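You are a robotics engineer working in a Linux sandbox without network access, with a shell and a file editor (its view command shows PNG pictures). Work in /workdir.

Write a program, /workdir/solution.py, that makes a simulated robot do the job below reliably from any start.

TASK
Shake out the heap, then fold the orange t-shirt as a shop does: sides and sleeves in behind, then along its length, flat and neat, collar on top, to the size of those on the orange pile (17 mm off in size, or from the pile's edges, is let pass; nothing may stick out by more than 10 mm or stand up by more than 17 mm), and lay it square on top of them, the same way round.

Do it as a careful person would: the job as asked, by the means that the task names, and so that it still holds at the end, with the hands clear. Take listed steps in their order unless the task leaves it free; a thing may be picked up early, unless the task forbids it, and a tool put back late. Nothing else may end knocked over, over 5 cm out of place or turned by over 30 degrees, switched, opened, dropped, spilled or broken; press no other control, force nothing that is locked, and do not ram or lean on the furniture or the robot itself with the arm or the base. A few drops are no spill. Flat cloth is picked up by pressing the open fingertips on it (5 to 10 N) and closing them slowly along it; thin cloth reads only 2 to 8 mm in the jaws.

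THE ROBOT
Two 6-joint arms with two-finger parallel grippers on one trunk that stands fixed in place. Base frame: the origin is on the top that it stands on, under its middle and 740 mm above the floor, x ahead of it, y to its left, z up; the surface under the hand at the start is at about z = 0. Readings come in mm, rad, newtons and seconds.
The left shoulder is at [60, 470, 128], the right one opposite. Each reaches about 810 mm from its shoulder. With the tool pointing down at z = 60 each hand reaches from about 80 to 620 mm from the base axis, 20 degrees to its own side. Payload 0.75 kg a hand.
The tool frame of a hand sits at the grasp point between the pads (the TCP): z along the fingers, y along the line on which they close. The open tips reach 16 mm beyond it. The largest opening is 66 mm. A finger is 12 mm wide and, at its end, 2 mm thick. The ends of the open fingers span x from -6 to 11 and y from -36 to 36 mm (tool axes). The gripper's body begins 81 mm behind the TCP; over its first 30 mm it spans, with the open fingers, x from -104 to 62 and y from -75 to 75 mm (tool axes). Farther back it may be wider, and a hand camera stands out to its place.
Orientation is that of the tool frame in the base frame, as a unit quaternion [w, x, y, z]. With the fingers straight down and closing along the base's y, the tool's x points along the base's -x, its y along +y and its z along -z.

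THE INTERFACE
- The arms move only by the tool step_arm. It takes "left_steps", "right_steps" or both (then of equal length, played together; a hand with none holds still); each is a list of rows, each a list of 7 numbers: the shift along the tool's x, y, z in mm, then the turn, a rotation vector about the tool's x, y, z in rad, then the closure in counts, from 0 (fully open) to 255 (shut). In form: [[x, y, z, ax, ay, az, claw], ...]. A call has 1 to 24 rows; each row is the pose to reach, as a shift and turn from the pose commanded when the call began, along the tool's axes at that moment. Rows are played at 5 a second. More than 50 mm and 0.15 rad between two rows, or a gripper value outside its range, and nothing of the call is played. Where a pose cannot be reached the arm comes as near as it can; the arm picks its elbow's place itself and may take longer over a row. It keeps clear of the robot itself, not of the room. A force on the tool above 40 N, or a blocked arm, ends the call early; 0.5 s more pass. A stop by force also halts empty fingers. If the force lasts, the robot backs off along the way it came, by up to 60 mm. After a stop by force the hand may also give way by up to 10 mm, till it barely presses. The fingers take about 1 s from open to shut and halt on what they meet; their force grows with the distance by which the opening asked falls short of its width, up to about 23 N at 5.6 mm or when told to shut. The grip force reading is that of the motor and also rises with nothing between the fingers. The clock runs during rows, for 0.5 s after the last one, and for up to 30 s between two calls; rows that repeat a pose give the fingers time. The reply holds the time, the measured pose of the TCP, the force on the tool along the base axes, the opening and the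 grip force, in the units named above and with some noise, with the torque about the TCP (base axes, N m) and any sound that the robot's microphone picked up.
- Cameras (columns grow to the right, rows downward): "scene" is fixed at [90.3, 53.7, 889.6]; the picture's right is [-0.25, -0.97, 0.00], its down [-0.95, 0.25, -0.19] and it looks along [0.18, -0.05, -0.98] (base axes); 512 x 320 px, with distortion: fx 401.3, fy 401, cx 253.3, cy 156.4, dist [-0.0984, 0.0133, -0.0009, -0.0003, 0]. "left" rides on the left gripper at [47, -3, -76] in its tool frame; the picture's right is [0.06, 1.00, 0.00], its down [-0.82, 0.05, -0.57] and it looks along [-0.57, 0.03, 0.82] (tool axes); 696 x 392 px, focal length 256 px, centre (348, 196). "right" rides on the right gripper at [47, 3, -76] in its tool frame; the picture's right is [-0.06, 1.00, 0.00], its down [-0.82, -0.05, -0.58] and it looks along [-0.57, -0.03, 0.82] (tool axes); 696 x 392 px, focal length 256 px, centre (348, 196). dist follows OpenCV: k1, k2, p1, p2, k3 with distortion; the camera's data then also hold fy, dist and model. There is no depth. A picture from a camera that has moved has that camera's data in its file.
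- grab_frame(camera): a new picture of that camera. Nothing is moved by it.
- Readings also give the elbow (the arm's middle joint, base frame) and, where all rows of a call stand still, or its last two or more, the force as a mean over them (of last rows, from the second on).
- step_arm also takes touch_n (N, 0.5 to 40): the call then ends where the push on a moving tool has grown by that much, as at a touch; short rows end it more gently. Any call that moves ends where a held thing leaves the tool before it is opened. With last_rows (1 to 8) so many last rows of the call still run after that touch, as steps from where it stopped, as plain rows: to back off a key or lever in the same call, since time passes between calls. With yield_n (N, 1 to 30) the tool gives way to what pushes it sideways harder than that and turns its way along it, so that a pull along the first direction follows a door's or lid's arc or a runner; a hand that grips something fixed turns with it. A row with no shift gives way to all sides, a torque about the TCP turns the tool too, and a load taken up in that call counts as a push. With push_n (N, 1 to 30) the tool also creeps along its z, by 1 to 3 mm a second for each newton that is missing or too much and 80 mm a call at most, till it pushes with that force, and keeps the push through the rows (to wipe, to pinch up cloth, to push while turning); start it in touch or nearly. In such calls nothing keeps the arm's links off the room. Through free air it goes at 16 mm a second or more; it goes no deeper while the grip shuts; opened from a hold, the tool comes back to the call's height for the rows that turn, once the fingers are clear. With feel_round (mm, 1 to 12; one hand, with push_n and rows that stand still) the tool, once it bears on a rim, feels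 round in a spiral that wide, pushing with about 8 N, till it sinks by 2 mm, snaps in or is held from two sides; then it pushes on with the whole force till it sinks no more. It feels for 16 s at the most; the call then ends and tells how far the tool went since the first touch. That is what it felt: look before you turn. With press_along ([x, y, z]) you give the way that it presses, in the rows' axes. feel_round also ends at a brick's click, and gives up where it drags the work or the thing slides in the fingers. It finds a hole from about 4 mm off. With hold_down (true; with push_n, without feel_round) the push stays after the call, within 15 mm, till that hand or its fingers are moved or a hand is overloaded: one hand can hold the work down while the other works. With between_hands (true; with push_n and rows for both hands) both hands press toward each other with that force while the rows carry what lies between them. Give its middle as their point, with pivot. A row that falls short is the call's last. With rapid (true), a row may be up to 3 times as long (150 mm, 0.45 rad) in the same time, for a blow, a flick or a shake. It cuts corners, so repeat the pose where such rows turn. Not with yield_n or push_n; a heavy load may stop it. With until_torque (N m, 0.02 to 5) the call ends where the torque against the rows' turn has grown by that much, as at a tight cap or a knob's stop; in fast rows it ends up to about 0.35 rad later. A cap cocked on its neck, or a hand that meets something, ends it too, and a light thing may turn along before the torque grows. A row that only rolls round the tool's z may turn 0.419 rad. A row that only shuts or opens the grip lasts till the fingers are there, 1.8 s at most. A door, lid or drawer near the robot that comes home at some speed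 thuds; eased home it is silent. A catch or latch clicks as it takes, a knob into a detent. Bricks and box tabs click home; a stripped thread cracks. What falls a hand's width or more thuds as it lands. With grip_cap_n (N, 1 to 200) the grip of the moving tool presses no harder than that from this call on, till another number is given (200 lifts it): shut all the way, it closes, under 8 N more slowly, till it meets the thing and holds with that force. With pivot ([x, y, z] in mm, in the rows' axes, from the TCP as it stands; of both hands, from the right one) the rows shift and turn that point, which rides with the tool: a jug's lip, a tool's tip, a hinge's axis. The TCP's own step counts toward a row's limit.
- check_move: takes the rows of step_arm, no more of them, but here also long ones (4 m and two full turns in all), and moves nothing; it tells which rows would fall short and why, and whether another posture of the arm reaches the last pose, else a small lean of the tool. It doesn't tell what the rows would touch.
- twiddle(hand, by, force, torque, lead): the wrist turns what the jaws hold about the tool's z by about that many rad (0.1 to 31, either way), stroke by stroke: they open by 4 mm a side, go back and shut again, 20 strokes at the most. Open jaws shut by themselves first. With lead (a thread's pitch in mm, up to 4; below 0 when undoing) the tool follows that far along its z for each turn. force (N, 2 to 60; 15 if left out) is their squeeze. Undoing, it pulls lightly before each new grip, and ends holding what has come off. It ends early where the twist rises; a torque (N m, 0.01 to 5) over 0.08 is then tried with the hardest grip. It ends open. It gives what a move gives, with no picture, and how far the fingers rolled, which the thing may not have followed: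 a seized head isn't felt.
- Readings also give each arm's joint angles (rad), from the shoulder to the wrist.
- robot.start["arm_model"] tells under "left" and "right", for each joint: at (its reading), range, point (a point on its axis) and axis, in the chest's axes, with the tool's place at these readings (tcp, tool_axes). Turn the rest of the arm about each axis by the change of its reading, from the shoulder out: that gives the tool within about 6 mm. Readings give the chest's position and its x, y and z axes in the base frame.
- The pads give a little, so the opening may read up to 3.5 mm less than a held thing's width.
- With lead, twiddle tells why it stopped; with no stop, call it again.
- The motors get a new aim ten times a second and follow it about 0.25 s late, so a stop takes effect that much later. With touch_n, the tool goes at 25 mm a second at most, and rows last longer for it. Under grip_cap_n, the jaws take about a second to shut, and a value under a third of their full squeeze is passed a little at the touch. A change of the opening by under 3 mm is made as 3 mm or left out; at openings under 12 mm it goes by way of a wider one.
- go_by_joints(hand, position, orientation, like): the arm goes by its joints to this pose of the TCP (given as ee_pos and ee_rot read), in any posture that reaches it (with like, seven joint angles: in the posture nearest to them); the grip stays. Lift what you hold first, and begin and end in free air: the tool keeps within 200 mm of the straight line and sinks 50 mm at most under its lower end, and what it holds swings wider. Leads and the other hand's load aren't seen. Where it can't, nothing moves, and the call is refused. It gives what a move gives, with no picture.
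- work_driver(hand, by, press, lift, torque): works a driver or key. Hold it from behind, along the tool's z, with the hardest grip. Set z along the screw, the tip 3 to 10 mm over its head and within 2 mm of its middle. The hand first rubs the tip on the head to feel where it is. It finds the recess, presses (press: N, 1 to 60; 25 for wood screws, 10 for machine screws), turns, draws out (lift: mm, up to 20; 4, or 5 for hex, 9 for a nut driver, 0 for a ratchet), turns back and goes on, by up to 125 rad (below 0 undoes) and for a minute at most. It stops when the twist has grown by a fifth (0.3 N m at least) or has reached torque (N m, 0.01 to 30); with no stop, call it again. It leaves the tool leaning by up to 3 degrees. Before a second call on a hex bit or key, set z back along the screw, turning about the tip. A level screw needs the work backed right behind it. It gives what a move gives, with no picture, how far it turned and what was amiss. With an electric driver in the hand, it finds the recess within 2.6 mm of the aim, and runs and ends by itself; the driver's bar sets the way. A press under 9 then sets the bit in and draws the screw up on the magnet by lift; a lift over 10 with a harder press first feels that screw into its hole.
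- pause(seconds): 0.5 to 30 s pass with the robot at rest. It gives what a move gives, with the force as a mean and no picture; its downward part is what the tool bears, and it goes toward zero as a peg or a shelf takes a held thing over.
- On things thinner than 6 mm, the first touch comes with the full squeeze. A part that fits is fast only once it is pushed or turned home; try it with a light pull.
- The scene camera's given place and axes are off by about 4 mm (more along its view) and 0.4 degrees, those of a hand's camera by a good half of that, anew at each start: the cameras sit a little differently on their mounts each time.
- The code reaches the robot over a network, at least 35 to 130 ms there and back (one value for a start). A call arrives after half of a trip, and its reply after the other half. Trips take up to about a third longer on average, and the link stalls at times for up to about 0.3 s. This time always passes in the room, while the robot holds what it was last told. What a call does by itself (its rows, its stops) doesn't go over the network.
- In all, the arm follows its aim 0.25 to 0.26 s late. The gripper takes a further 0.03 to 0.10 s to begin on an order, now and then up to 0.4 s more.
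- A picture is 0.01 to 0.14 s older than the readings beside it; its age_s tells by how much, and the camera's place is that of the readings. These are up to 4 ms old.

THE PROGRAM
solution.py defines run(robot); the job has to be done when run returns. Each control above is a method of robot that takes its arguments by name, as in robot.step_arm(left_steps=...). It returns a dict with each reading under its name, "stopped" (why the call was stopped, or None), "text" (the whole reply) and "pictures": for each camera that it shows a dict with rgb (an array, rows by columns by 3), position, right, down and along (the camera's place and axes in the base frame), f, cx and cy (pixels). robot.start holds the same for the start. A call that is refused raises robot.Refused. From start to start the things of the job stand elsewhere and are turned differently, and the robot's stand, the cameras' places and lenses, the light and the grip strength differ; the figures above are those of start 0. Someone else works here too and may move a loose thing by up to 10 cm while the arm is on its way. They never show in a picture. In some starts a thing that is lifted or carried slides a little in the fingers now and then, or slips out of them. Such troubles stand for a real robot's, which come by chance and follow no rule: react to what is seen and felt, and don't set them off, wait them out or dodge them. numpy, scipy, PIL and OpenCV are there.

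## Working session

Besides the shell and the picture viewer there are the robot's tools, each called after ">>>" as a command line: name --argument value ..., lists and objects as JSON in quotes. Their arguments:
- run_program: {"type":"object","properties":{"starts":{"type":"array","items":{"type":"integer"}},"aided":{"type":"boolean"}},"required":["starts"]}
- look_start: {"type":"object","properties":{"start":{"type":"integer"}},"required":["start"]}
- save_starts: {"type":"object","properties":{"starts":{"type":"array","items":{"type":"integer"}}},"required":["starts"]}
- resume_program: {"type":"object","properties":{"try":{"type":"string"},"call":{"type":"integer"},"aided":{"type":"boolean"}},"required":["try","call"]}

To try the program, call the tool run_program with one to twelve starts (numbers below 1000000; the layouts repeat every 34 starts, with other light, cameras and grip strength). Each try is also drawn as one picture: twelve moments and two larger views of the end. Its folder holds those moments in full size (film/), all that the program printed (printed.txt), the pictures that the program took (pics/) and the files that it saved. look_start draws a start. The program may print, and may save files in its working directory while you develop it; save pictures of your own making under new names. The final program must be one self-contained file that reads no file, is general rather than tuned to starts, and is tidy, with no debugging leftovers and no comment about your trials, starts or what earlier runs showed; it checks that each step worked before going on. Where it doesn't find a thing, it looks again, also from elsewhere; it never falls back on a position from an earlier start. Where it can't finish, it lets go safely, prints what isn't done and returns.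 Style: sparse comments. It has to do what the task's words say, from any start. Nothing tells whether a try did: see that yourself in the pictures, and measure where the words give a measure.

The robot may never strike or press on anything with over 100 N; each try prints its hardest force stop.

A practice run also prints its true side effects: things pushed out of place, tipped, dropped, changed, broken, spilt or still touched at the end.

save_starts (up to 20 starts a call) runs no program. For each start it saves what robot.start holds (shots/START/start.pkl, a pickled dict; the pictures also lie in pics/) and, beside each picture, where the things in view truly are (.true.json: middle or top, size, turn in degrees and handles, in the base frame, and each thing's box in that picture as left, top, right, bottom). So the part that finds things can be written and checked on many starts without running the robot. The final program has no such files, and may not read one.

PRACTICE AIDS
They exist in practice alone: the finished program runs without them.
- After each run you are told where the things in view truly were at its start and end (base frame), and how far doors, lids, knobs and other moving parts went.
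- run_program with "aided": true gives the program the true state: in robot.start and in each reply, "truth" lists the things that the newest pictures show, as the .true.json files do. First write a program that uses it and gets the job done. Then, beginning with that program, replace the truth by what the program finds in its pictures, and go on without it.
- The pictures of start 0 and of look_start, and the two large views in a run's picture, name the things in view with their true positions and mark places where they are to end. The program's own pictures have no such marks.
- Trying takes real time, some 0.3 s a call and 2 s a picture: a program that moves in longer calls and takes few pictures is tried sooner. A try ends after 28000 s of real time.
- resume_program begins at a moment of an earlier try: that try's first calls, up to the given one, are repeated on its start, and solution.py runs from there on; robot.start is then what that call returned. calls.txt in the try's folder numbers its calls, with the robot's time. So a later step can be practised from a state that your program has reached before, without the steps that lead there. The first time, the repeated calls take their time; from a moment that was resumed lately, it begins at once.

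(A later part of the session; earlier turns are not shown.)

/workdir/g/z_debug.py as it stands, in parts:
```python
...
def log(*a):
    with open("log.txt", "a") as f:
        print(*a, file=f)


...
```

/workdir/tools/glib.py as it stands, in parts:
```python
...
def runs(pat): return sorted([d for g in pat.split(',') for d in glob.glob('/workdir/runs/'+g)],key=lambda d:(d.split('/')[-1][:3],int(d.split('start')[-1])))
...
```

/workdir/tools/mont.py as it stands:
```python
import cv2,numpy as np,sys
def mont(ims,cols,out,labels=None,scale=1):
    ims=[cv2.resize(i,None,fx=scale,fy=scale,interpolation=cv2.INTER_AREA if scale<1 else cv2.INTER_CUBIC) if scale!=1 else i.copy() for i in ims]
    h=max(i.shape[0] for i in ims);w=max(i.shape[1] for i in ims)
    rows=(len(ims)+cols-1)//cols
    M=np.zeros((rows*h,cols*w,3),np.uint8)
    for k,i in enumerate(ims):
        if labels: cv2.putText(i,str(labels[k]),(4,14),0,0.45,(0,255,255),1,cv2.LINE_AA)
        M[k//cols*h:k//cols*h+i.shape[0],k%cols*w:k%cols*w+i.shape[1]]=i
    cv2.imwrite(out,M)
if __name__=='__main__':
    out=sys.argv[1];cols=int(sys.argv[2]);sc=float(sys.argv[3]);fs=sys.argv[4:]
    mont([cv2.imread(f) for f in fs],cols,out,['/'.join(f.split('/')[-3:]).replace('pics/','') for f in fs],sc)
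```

View /workdir/view/a.png

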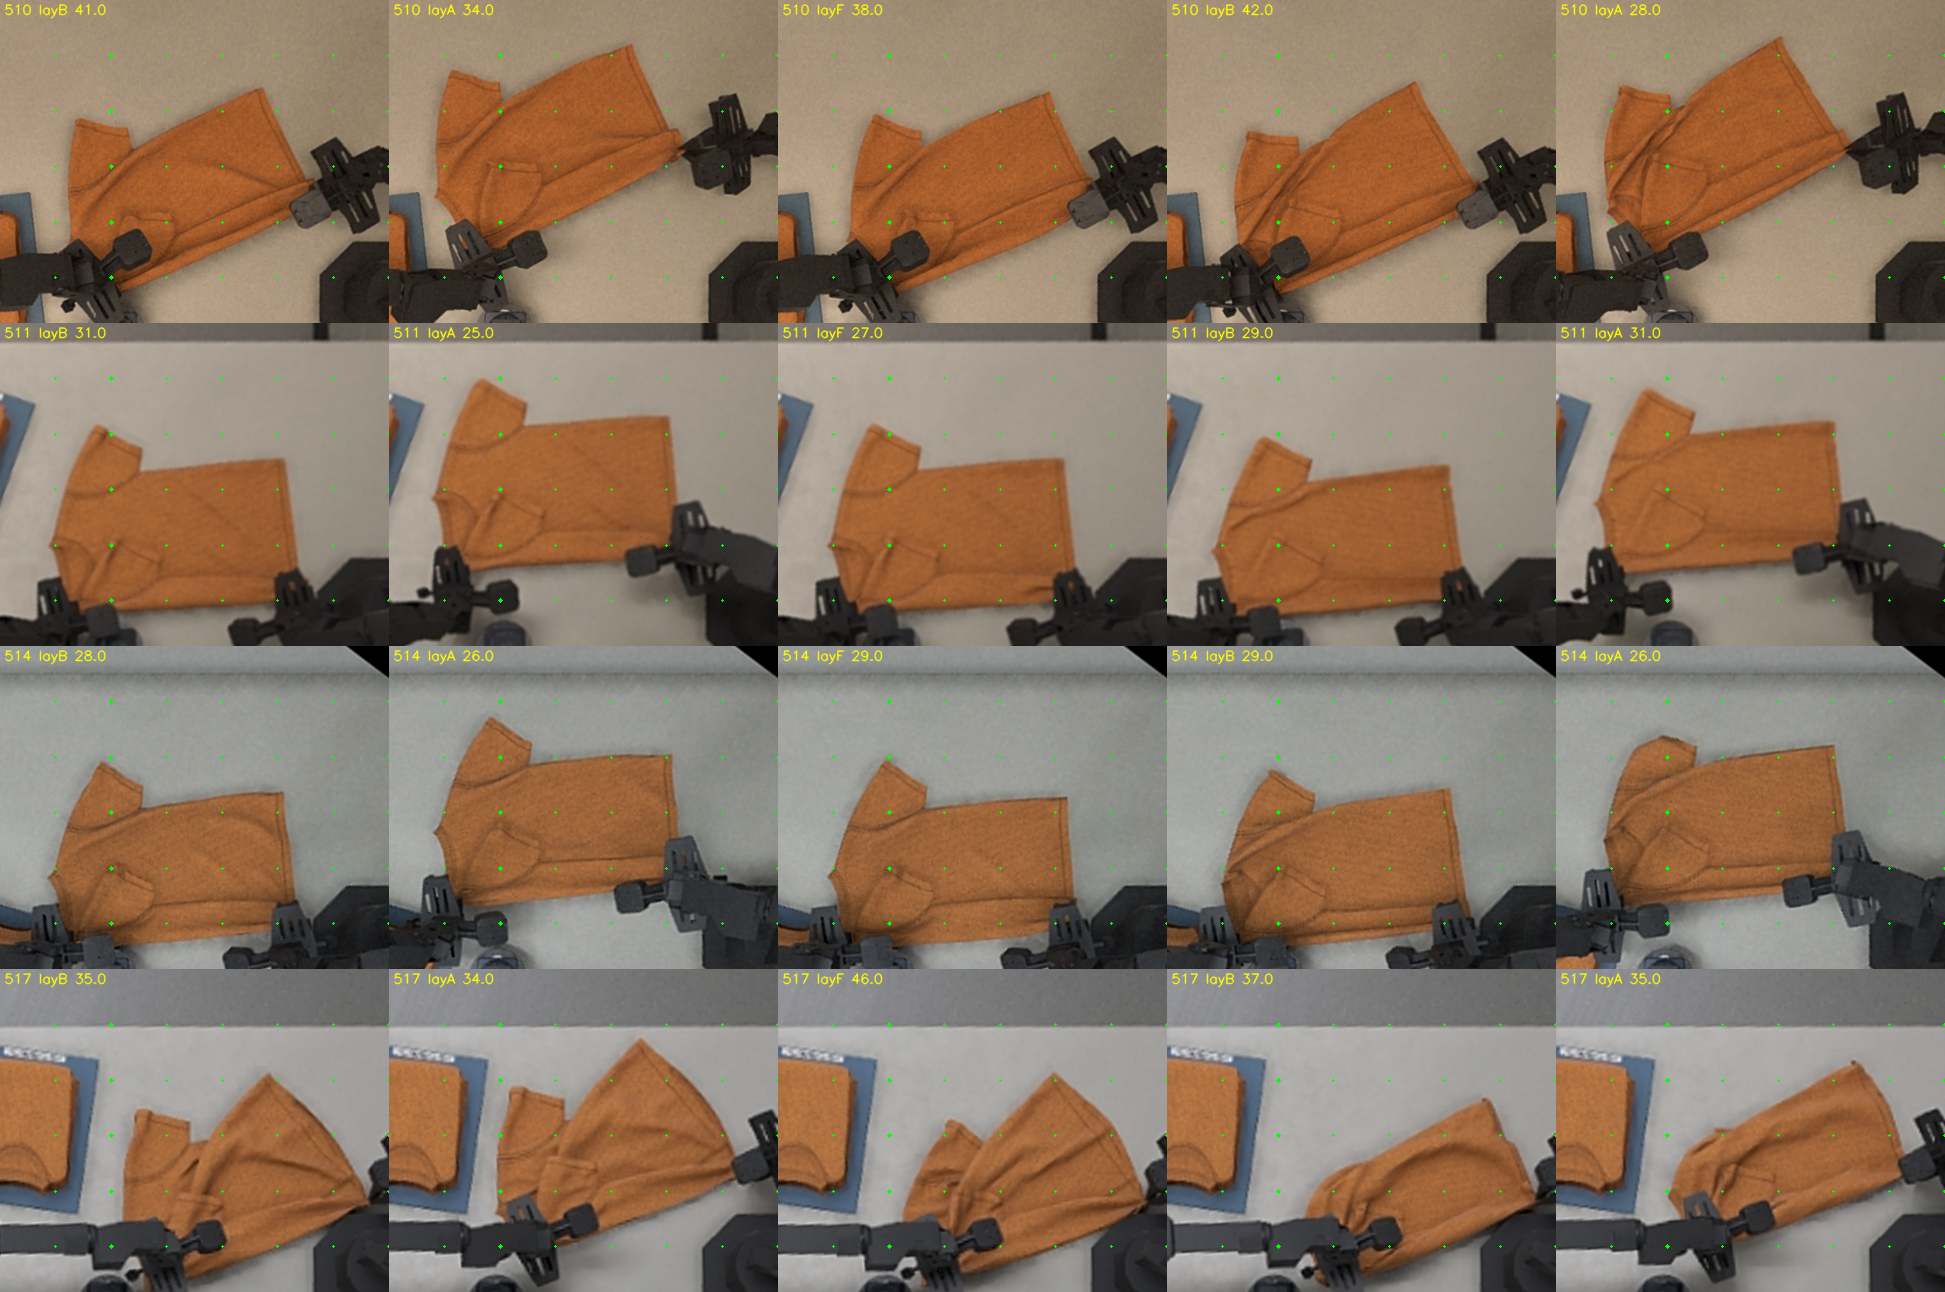

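```bash
cd /workdir && cat tools/score.py; grep -c "left the tool" runs/0[12]*/log.txt | grep -v ":0"; grep -h "TROUBLE" runs/02[0-7]*/log.txt | sort | uniq -c; cat > /tmp/g.py <<'E'
import sys; sys.path.insert(0,'/workdir/tools')
import glib,re,collections
G=collections.defaultdict(list)
for d in glib.runs('024_*,026_*,027_*'):
    tg='';line=False
    for l in open(d+'/log.txt'):
        if l.startswith('=='): tg=l[3:].split()[0];line=False
        if l.startswith('line'): line=True
        if l.startswith('GRIP'): w=l.split();G[(tg+('L' if line else ''),w[1])].append(float(w[3]))
for k in sorted(G): print(k,sorted(G[k]))
E
python3 /tmp/g.py; grep -v "stops so" runs/026_start502/log.txt | sed -n '/== folded/,$p' | cut -c1-190
```

```text
import sys; sys.path.insert(0,'/workdir/tools')
import glib,numpy as np
def state(d,t=1e9):
    sh=pl=None
    for r in glib.data(d):
        if r['time']>t: break
        for x in r.get('truth') or []:
            if x['name']=='orange t-shirt': sh=x
            if x['name'].startswith('folded') and x['centre'][2]>30: pl=x
    return sh,pl
def line(sh,pl):
    a=np.radians(pl['yaw']+90);v=np.array([np.cos(a),np.sin(a)]);u=np.array([-v[1],v[0]])
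    f=lambda p:[round((np.array(p[:2])-pl['centre'][:2])@u),round((np.array(p[:2])-pl['centre'][:2])@v)]
    C=sorted((f(p) for p in sh['corners']),key=lambda p:(p[1]>0,p[0]))
    return f"corners {C} neck {f(sh['neck'])} hem {[f(p) for p in sh['own_corners'][:2]]} cuffs {[f(p) for p in sh['own_corners'][2:]]} mid {f(sh['centre'])} z {sh['centre'][2]:.0f} top {sh['top_z']:.0f}".replace(', ',',')
if __name__=='__main__':
    for d in glib.runs(sys.argv[1]): print(d.split('/')[-1],line(*state(d)))
runs/011_start196/log.txt:1
runs/011_start298/log.txt:1
runs/011_start434/log.txt:1
runs/012_start162/log.txt:1
runs/016_start41/log.txt:1
runs/016_start46/log.txt:1
runs/016_start67/log.txt:1
runs/016_start68/log.txt:1
runs/020_start123/log.txt:1
runs/022_start180/log.txt:1
runs/024_start204/log.txt:1
runs/024_start214/log.txt:1
runs/026_start477/log.txt:1
      1 TROUBLE a corner of the shirt is not to be seen
      5 TROUBLE an arm did not get where it should
      4 TROUBLE experiment
      6 TROUBLE the fingers did not get the cloth
      2 TROUBLE the hem is not to be seen
      3 TROUBLE the shirt does not come to lie flat
      1 TROUBLE the shirt does not lie spread out
      2 TROUBLE the shirt slipped out of a hand
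      2 TROUBLE the shirt's end is not to be seen
      5 TROUBLE the shirt's side is not to be seen
('dropped', 'left') [2.2, 2.3, 2.6, 2.8]
('dropped', 'right') [1.8, 2.2, 2.2, 2.3, 2.3, 2.3, 2.4, 2.4, 2.5, 2.6, 2.6, 2.6, 2.7, 2.7, 2.7, 3.0, 3.0, 3.1, 3.1, 3.1, 3.2, 3.4, 3.4, 3.4, 3.6, 3.6, 3.7, 4.1, 4.2]
('flat', 'left') [0.0, 0.0, 0.0, 0.0, 0.0, 0.0, 0.0, 0.0, 0.0, 0.0, 0.0, 0.0, 0.0, 0.0, 0.0, 1.8, 1.9, 2.0, 2.0, 2.1, 2.2, 2.2, 2.3, 2.3, 2.4, 2.6, 2.6, 3.1, 3.1, 3.2, 3.5, 3.6, 3.6, 3.7, 4.0, 4.3, 4.3, 4.7, 5.0]
('flat', 'right') [0.0, 1.5, 1.8, 2.0, 2.1, 2.2, 2.2, 2.2, 2.2, 2.2, 2.2, 2.4, 2.5, 2.5, 2.6, 2.8, 2.8, 2.9, 3.1, 3.1, 3.1, 3.2, 3.2, 3.3, 3.6, 3.6, 3.9, 4.0]
('flatL', 'left') [2.2, 2.6, 2.8, 2.8, 2.8, 3.0, 3.0, 3.0, 3.1, 3.1, 3.1, 3.1, 3.2, 3.2, 3.3, 3.3, 3.4, 3.4, 3.6, 3.6, 3.8, 3.9, 4.0, 4.1, 4.3, 4.4, 4.4, 4.5, 4.5, 4.5, 4.5, 4.7, 4.7, 4.8, 4.8, 5.0, 5.2, 6.1, 6.4, 6.5, 6.6, 6.8, 7.0, 7.0, 7.0, 7.2]
('flatL', 'right') [0.9, 1.8, 2.3, 2.5, 2.6, 3.0, 3.1, 3.1, 3.1, 3.1, 3.1, 3.2, 3.2, 3.2, 3.2, 3.2, 3.3, 3.3, 3.3, 3.3, 3.3, 3.5, 3.5, 3.6, 3.6, 3.6, 3.6, 3.6, 3.6, 3.6, 3.8, 3.8, 4.0, 4.0, 4.0, 4.1, 4.2, 4.3, 4.3, 4.4, 4.5, 4.6, 4.6, 4.9, 5.2, 5.3, 6.4]
('heap', 'left') [2.2, 2.2, 2.7, 2.7, 2.9, 2.9, 3.0, 3.0, 3.2, 3.5, 3.6, 3.6, 3.6, 3.9, 4.0, 4.0, 4.1, 4.2, 4.2, 4.3, 4.4, 4.5, 4.7, 4.7, 4.8, 5.2, 5.2, 5.3, 5.5, 6.1]
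('heap', 'right') [2.1, 2.4, 2.5, 2.6, 2.6, 2.6, 2.7, 2.7, 2.7, 2.8, 2.8, 2.8, 2.8, 2.9, 3.0, 3.1, 3.1, 3.2, 3.3, 3.4, 3.5, 3.6, 3.6, 3.7, 3.8, 3.8, 4.0, 4.1, 4.2, 4.3]
('stack', 'left') [3.9, 5.0, 6.0, 6.2, 6.5, 6.6, 6.8, 7.3, 7.7, 7.7]
('stack', 'right') [0.0, 0.0, 0.0, 3.6, 3.6, 5.0, 5.9, 6.0, 6.2, 6.8, 7.3, 7.3]
('strip', 'left') [1.4, 2.3, 2.3, 2.9, 2.9, 3.0, 3.2, 3.5, 3.7, 4.4, 6.0]
('strip', 'right') [1.9, 2.4, 3.1, 3.2, 3.3, 3.6, 3.9, 4.2, 4.6, 4.8, 6.8]
== folded 19
[t=223.1 r=1784] 5r  | l [349,-142,25] e[6,4,-6] op 28.0 F[5,-8,1] | r [212,-192,30] e[-1,-2,-4] op 27.6 F[-1,0,-6]
    truth [[216,-138,2],[264,-97,8],[278,-104,12],[167,-54,17],[278,-177,2]] open 0.29 top 45.0
[t=224.3 r=1792] 3r  | l [349,-142,115] e[4,6,-24] op 28.0 F[0,-2,-5] | r [212,-192,120] e[-1,-4,-6] op 27.6 F[-1,1,-6]
    truth [[216,-138,2],[264,-97,8],[278,-104,12],[167,-54,17],[278,-177,2]] open 0.29 top 44.0
[t=229.7 r=1798] 22r  | l [300,530,250] e[6,3,-9] op 65.6 F[6,1,3] | r [300,-530,250] e[2,1,-4] op 66.0 F[0,0,-4]
    truth [[216,-138,2],[264,-97,8],[278,-104,12],[167,-54,17],[278,-177,2]] open 0.29 top 44.0
    strain 4
[t=233.8 r=1802] 17r  | l [4,188,362] e[5,1,-7] op 65.6 F[3,-6,5]
    truth [[216,-138,2],[264,-97,8],[278,-104,12],[167,-54,17],[278,-177,2]] open 0.29 top 44.0
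[t=237.8 r=1808] 15r  | l [300,530,250] e[4,6,-9] op 65.6 F[6,2,4]
    truth [[216,-138,2],[264,-97,8],[278,-104,12],[167,-54,17],[278,-177,2]] open 0.29 top 44.0
pile hand [ 54. 224.] 0.059 scene [ 37. 188.] 0.081 1.0
last stop 0.0 0.66
    strain 0
    strain 6
[t=243.8 r=1815] 24r  | l [-41,240,182] e[6,4,-2] op 44.4 F[3,3,-3] | r [-6,102,182] e[6,-3,-2] op 44.4 F[-2,-12,-4]
    truth [[216,-138,2],[264,-97,8],[278,-104,12],[167,-54,17],[278,-177,2]] open 0.29 top 44.0
[t=245.3 r=1816] 4r  | l [-60,247,94] e[3,2,0] op 44.4 F[0,0,3] | r [-44,111,94] e[6,-2,3] op 44.4 F[-1,1,3]
    truth [[216,-138,2],[264,-97,8],[278,-104,12],[167,-54,17],[278,-177,2]] open 0.29 top 44.0
    sight left [-60. 247.  70.] [27. -2.]
    sight right [-44. 111.  70.] [-18.  12.]
[t=246.9 r=1821] 3r  | l [-60,247,181] e[6,4,-8] op 44.4 F[0,-1,-4] | r [-44,111,184] e[4,2,-30] op 44.4 F[0,0,-4]
    truth [[216,-138,2],[264,-97,8],[278,-104,12],[167,-54,17],[278,-177,2]] open 0.29 top 44.0
[t=252.8 r=1827] 24r  | l [304,502,247] e[-2,4,-3] op 66.0 F[-5,-1,-4] | r [321,-506,247] e[8,-1,1] op 65.6 F[7,-1,4]
    truth [[216,-138,2],[264,-97,8],[278,-104,12],[167,-54,17],[278,-177,2]] open 0.29 top 44.0
[t=253.6 r=1828] 1r  | l [300,530,250] e[-3,1,-4] op 66.0 F[-5,-2,-5] | r [300,-530,250] e[7,0,0] op 65.6 F[6,-2,3]
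    truth [[216,-138,2],[264,-97,8],[278,-104,12],[167,-54,17],[278,-177,2]] open 0.29 top 44.0
== stack 21
stack 238 182 [229.  39.] -2.95
tow run 120 lead 80 via [75 75] cost 51 strain 1
    strain 1
[t=259.6 r=1836] 21r  | l [305,53,32] e[6,1,11] op 56.4 F[2,-1,3] | r [158,4,32] e[5,0,9] op 55.6 F[0,2,4]
    truth [[216,-138,2],[264,-97,8],[278,-104,12],[167,-54,17],[278,-177,2]] open 0.29 top 44.0
    align left [ 4. 19.] rim 0.5
    align right [-2. 15.] rim -0.1
[t=264.2 r=1877] 17r ['push_n'] | l [297,57,13] e[4,-11,-12] op 7.2 F[-2,1,9] | r [150,12,13] e[7,2,-4] op 7.6 F[0,-8,9]
    truth [[221,-130,2],[267,-84,8],[282,-90,12],[164,-51,15],[284,-160,2]] open 0.27 top 38.0
[t=265.2 r=1891] 1r  | l [293,50,25] e[2,3,-18] op 6.8 F[0,-1,-4] | r [153,18,25] e[3,-9,-13] op 3.6 F[1,0,-3]
    truth [[224,-129,2],[268,-81,8],[283,-86,12],[165,-52,16],[289,-156,2]] open 0.27 top 41.0
GRIP left op 6.8 in 25 side -2
GRIP right op 3.6 in 17 side -3
held [[26.0, -64.0], [27.0, 76.0]] sides [ 91. -90.]
[t=268.6 r=1932] 12r  | l [274,244,130] e[2,-1,-10] op 6.8 F[2,-5,0] | r [121,189,130] e[10,-5,-20] op 3.6 F[4,13,1]
    truth [[215,109,2],[250,165,12],[266,161,14],[143,147,58],[274,79,2]] open 0.23 top 151.0
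== towing 22
[t=272.0 r=1980] 12r  | l [107,269,130] e[6,5,-8] op 6.4 F[1,4,-3] | r [68,135,130] e[3,-3,-4] op 3.6 F[-2,-16,-4]
    truth [[197,154,13],[173,214,23],[180,226,21],[121,122,77],[238,184,2]] open 0.22 top 152.0
== towing 23
[t=274.4 r=2013] 7r  | l [-30,245,80] e[11,4,-7] op 6.4 F[3,4,0] | r [-61,116,80] e[5,-4,-4] op 3.2 F[0,-16,0]
    truth [[110,143,58],[82,199,58],[88,209,62],[12,100,54],[153,179,49]] open 0.27 top 102.0
[t=275.5 r=2032] 2r  | l [-41,241,76] e[10,4,-7] op 6.4 F[4,4,0] | r [-66,120,73] e[7,-4,1] op 3.2 F[1,-16,4]
    truth [[104,146,59],[74,201,58],[79,212,62],[8,102,53],[145,183,52]] open 0.27 top 97.0
== landed 24
[t=278.6 r=2097] 5r  | r [-64,89,83] e[3,-2,-4] op 36.4 F[0,-4,0]
    truth [[103,146,59],[73,201,57],[78,212,62],[7,102,53],[144,183,51]] open 0.27 top 97.0
[t=279.8 r=2107] 3r  | r [-64,89,173] e[2,-3,-23] op 36.0 F[1,17,2]
    truth [[103,147,59],[73,201,57],[78,212,62],[7,102,54],[144,184,51]] open 0.27 top 97.0
[t=286.4 r=2150] 5r  | l [-69,238,87] e[9,3,-9] op 36.4 F[4,3,-2]
    truth [[103,147,58],[73,201,57],[79,212,62],[7,102,54],[144,183,51]] open 0.29 top 89.0
[t=287.7 r=2157] 3r  | l [-69,238,177] e[6,0,-16] op 36.4 F[0,-2,-4]
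    truth [[103,147,58],[73,201,57],[79,212,62],[7,102,54],[144,183,51]] open 0.29 top 88.0
[t=293.5 r=2164] 24r  | l [305,502,246] e[0,4,-10] op 66.0 F[-4,-2,-5] | r [320,-506,246] e[3,0,3] op 66.0 F[7,-1,3]
    truth [[103,147,58],[73,201,57],[79,212,62],[7,102,54],[144,183,51]] open 0.29 top 88.0
[t=294.5 r=2166] 1r  | l [300,530,250] e[0,3,-13] op 66.0 F[-4,-2,-4] | r [300,-530,250] e[3,0,1] op 66.0 F[6,0,4]
    truth [[103,147,58],[73,201,57],[79,212,62],[7,102,54],[144,183,51]] open 0.29 top 88.0
== laid 25
    strain 4
[t=298.8 r=2171] 17r  | l [4,188,362] e[9,0,-13] op 66.0 F[3,-6,4]
    truth [[103,147,58],[73,201,57],[79,212,62],[7,102,54],[144,183,51]] open 0.29 top 88.0
over [-12.  -0.  23.   6.]
[t=302.8 r=2175] 15r  | l [300,530,250] e[4,3,-12] op 66.0 F[6,2,3]
    truth [[103,147,58],[73,201,57],[79,212,62],[7,102,54],[144,183,51]] open 0.29 top 88.0
== end 26
```

```bash
cd /workdir; ls; ls g src tools runs | head -120; wc -l g/*
```

```text
g
pics
runs
shots
solution.py
src
start0
tools
view
g:
a_core.py
b_see.py
c_find.py
d_plan.py
e_hands.py
f_job.py
z_debug.py
z_variants.txt

runs:
002_start1
004_start0
005_start0
005_start12
005_start3
006_start0
006_start11
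006_start16
006_start17
006_start2
006_start26
006_start3
006_start9
007_start22
007_start7
008_start15
008_start32
009_start7
011_start128
011_start162
011_start196
011_start230
011_start264
011_start298
011_start332
011_start366
011_start400
011_start434
011_start60
011_start94
012_start128
012_start162
012_start196
012_start230
012_start264
012_start298
012_start332
012_start366
012_start400
012_start434
012_start60
012_start94
013_start128
013_start162
013_start196
013_start230
013_start264
013_start298
013_start332
013_start366
013_start400
013_start434
013_start60
013_start94
014_start26
016_start35
016_start36
016_start37
016_start38
016_start39
016_start41
016_start45
016_start46
016_start58
016_start64
016_start67
016_start68
017_start46
018_start68
020_start102
020_start103
020_start104
020_start105
020_start107
020_start110
020_start113
020_start114
020_start119
020_start123
020_start124
020_start126
022_start170
022_start171
022_start172
022_start173
022_start174
022_start177
022_start180
022_start182
022_start191
022_start195
022_start198
022_start202
024_start204
024_start205
024_start206
024_start208
024_start209
024_start211
024_start212
024_start214
024_start216
024_start221
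024_start229
024_start232
026_start476
026_start477
026_start478
026_start480
  220 g/a_core.py
  161 g/b_see.py
  140 g/c_find.py
  146 g/d_plan.py
  161 g/e_hands.py
  529 g/f_job.py
   70 g/z_debug.py
    0 g/z_variants.txt
 1427 total
```

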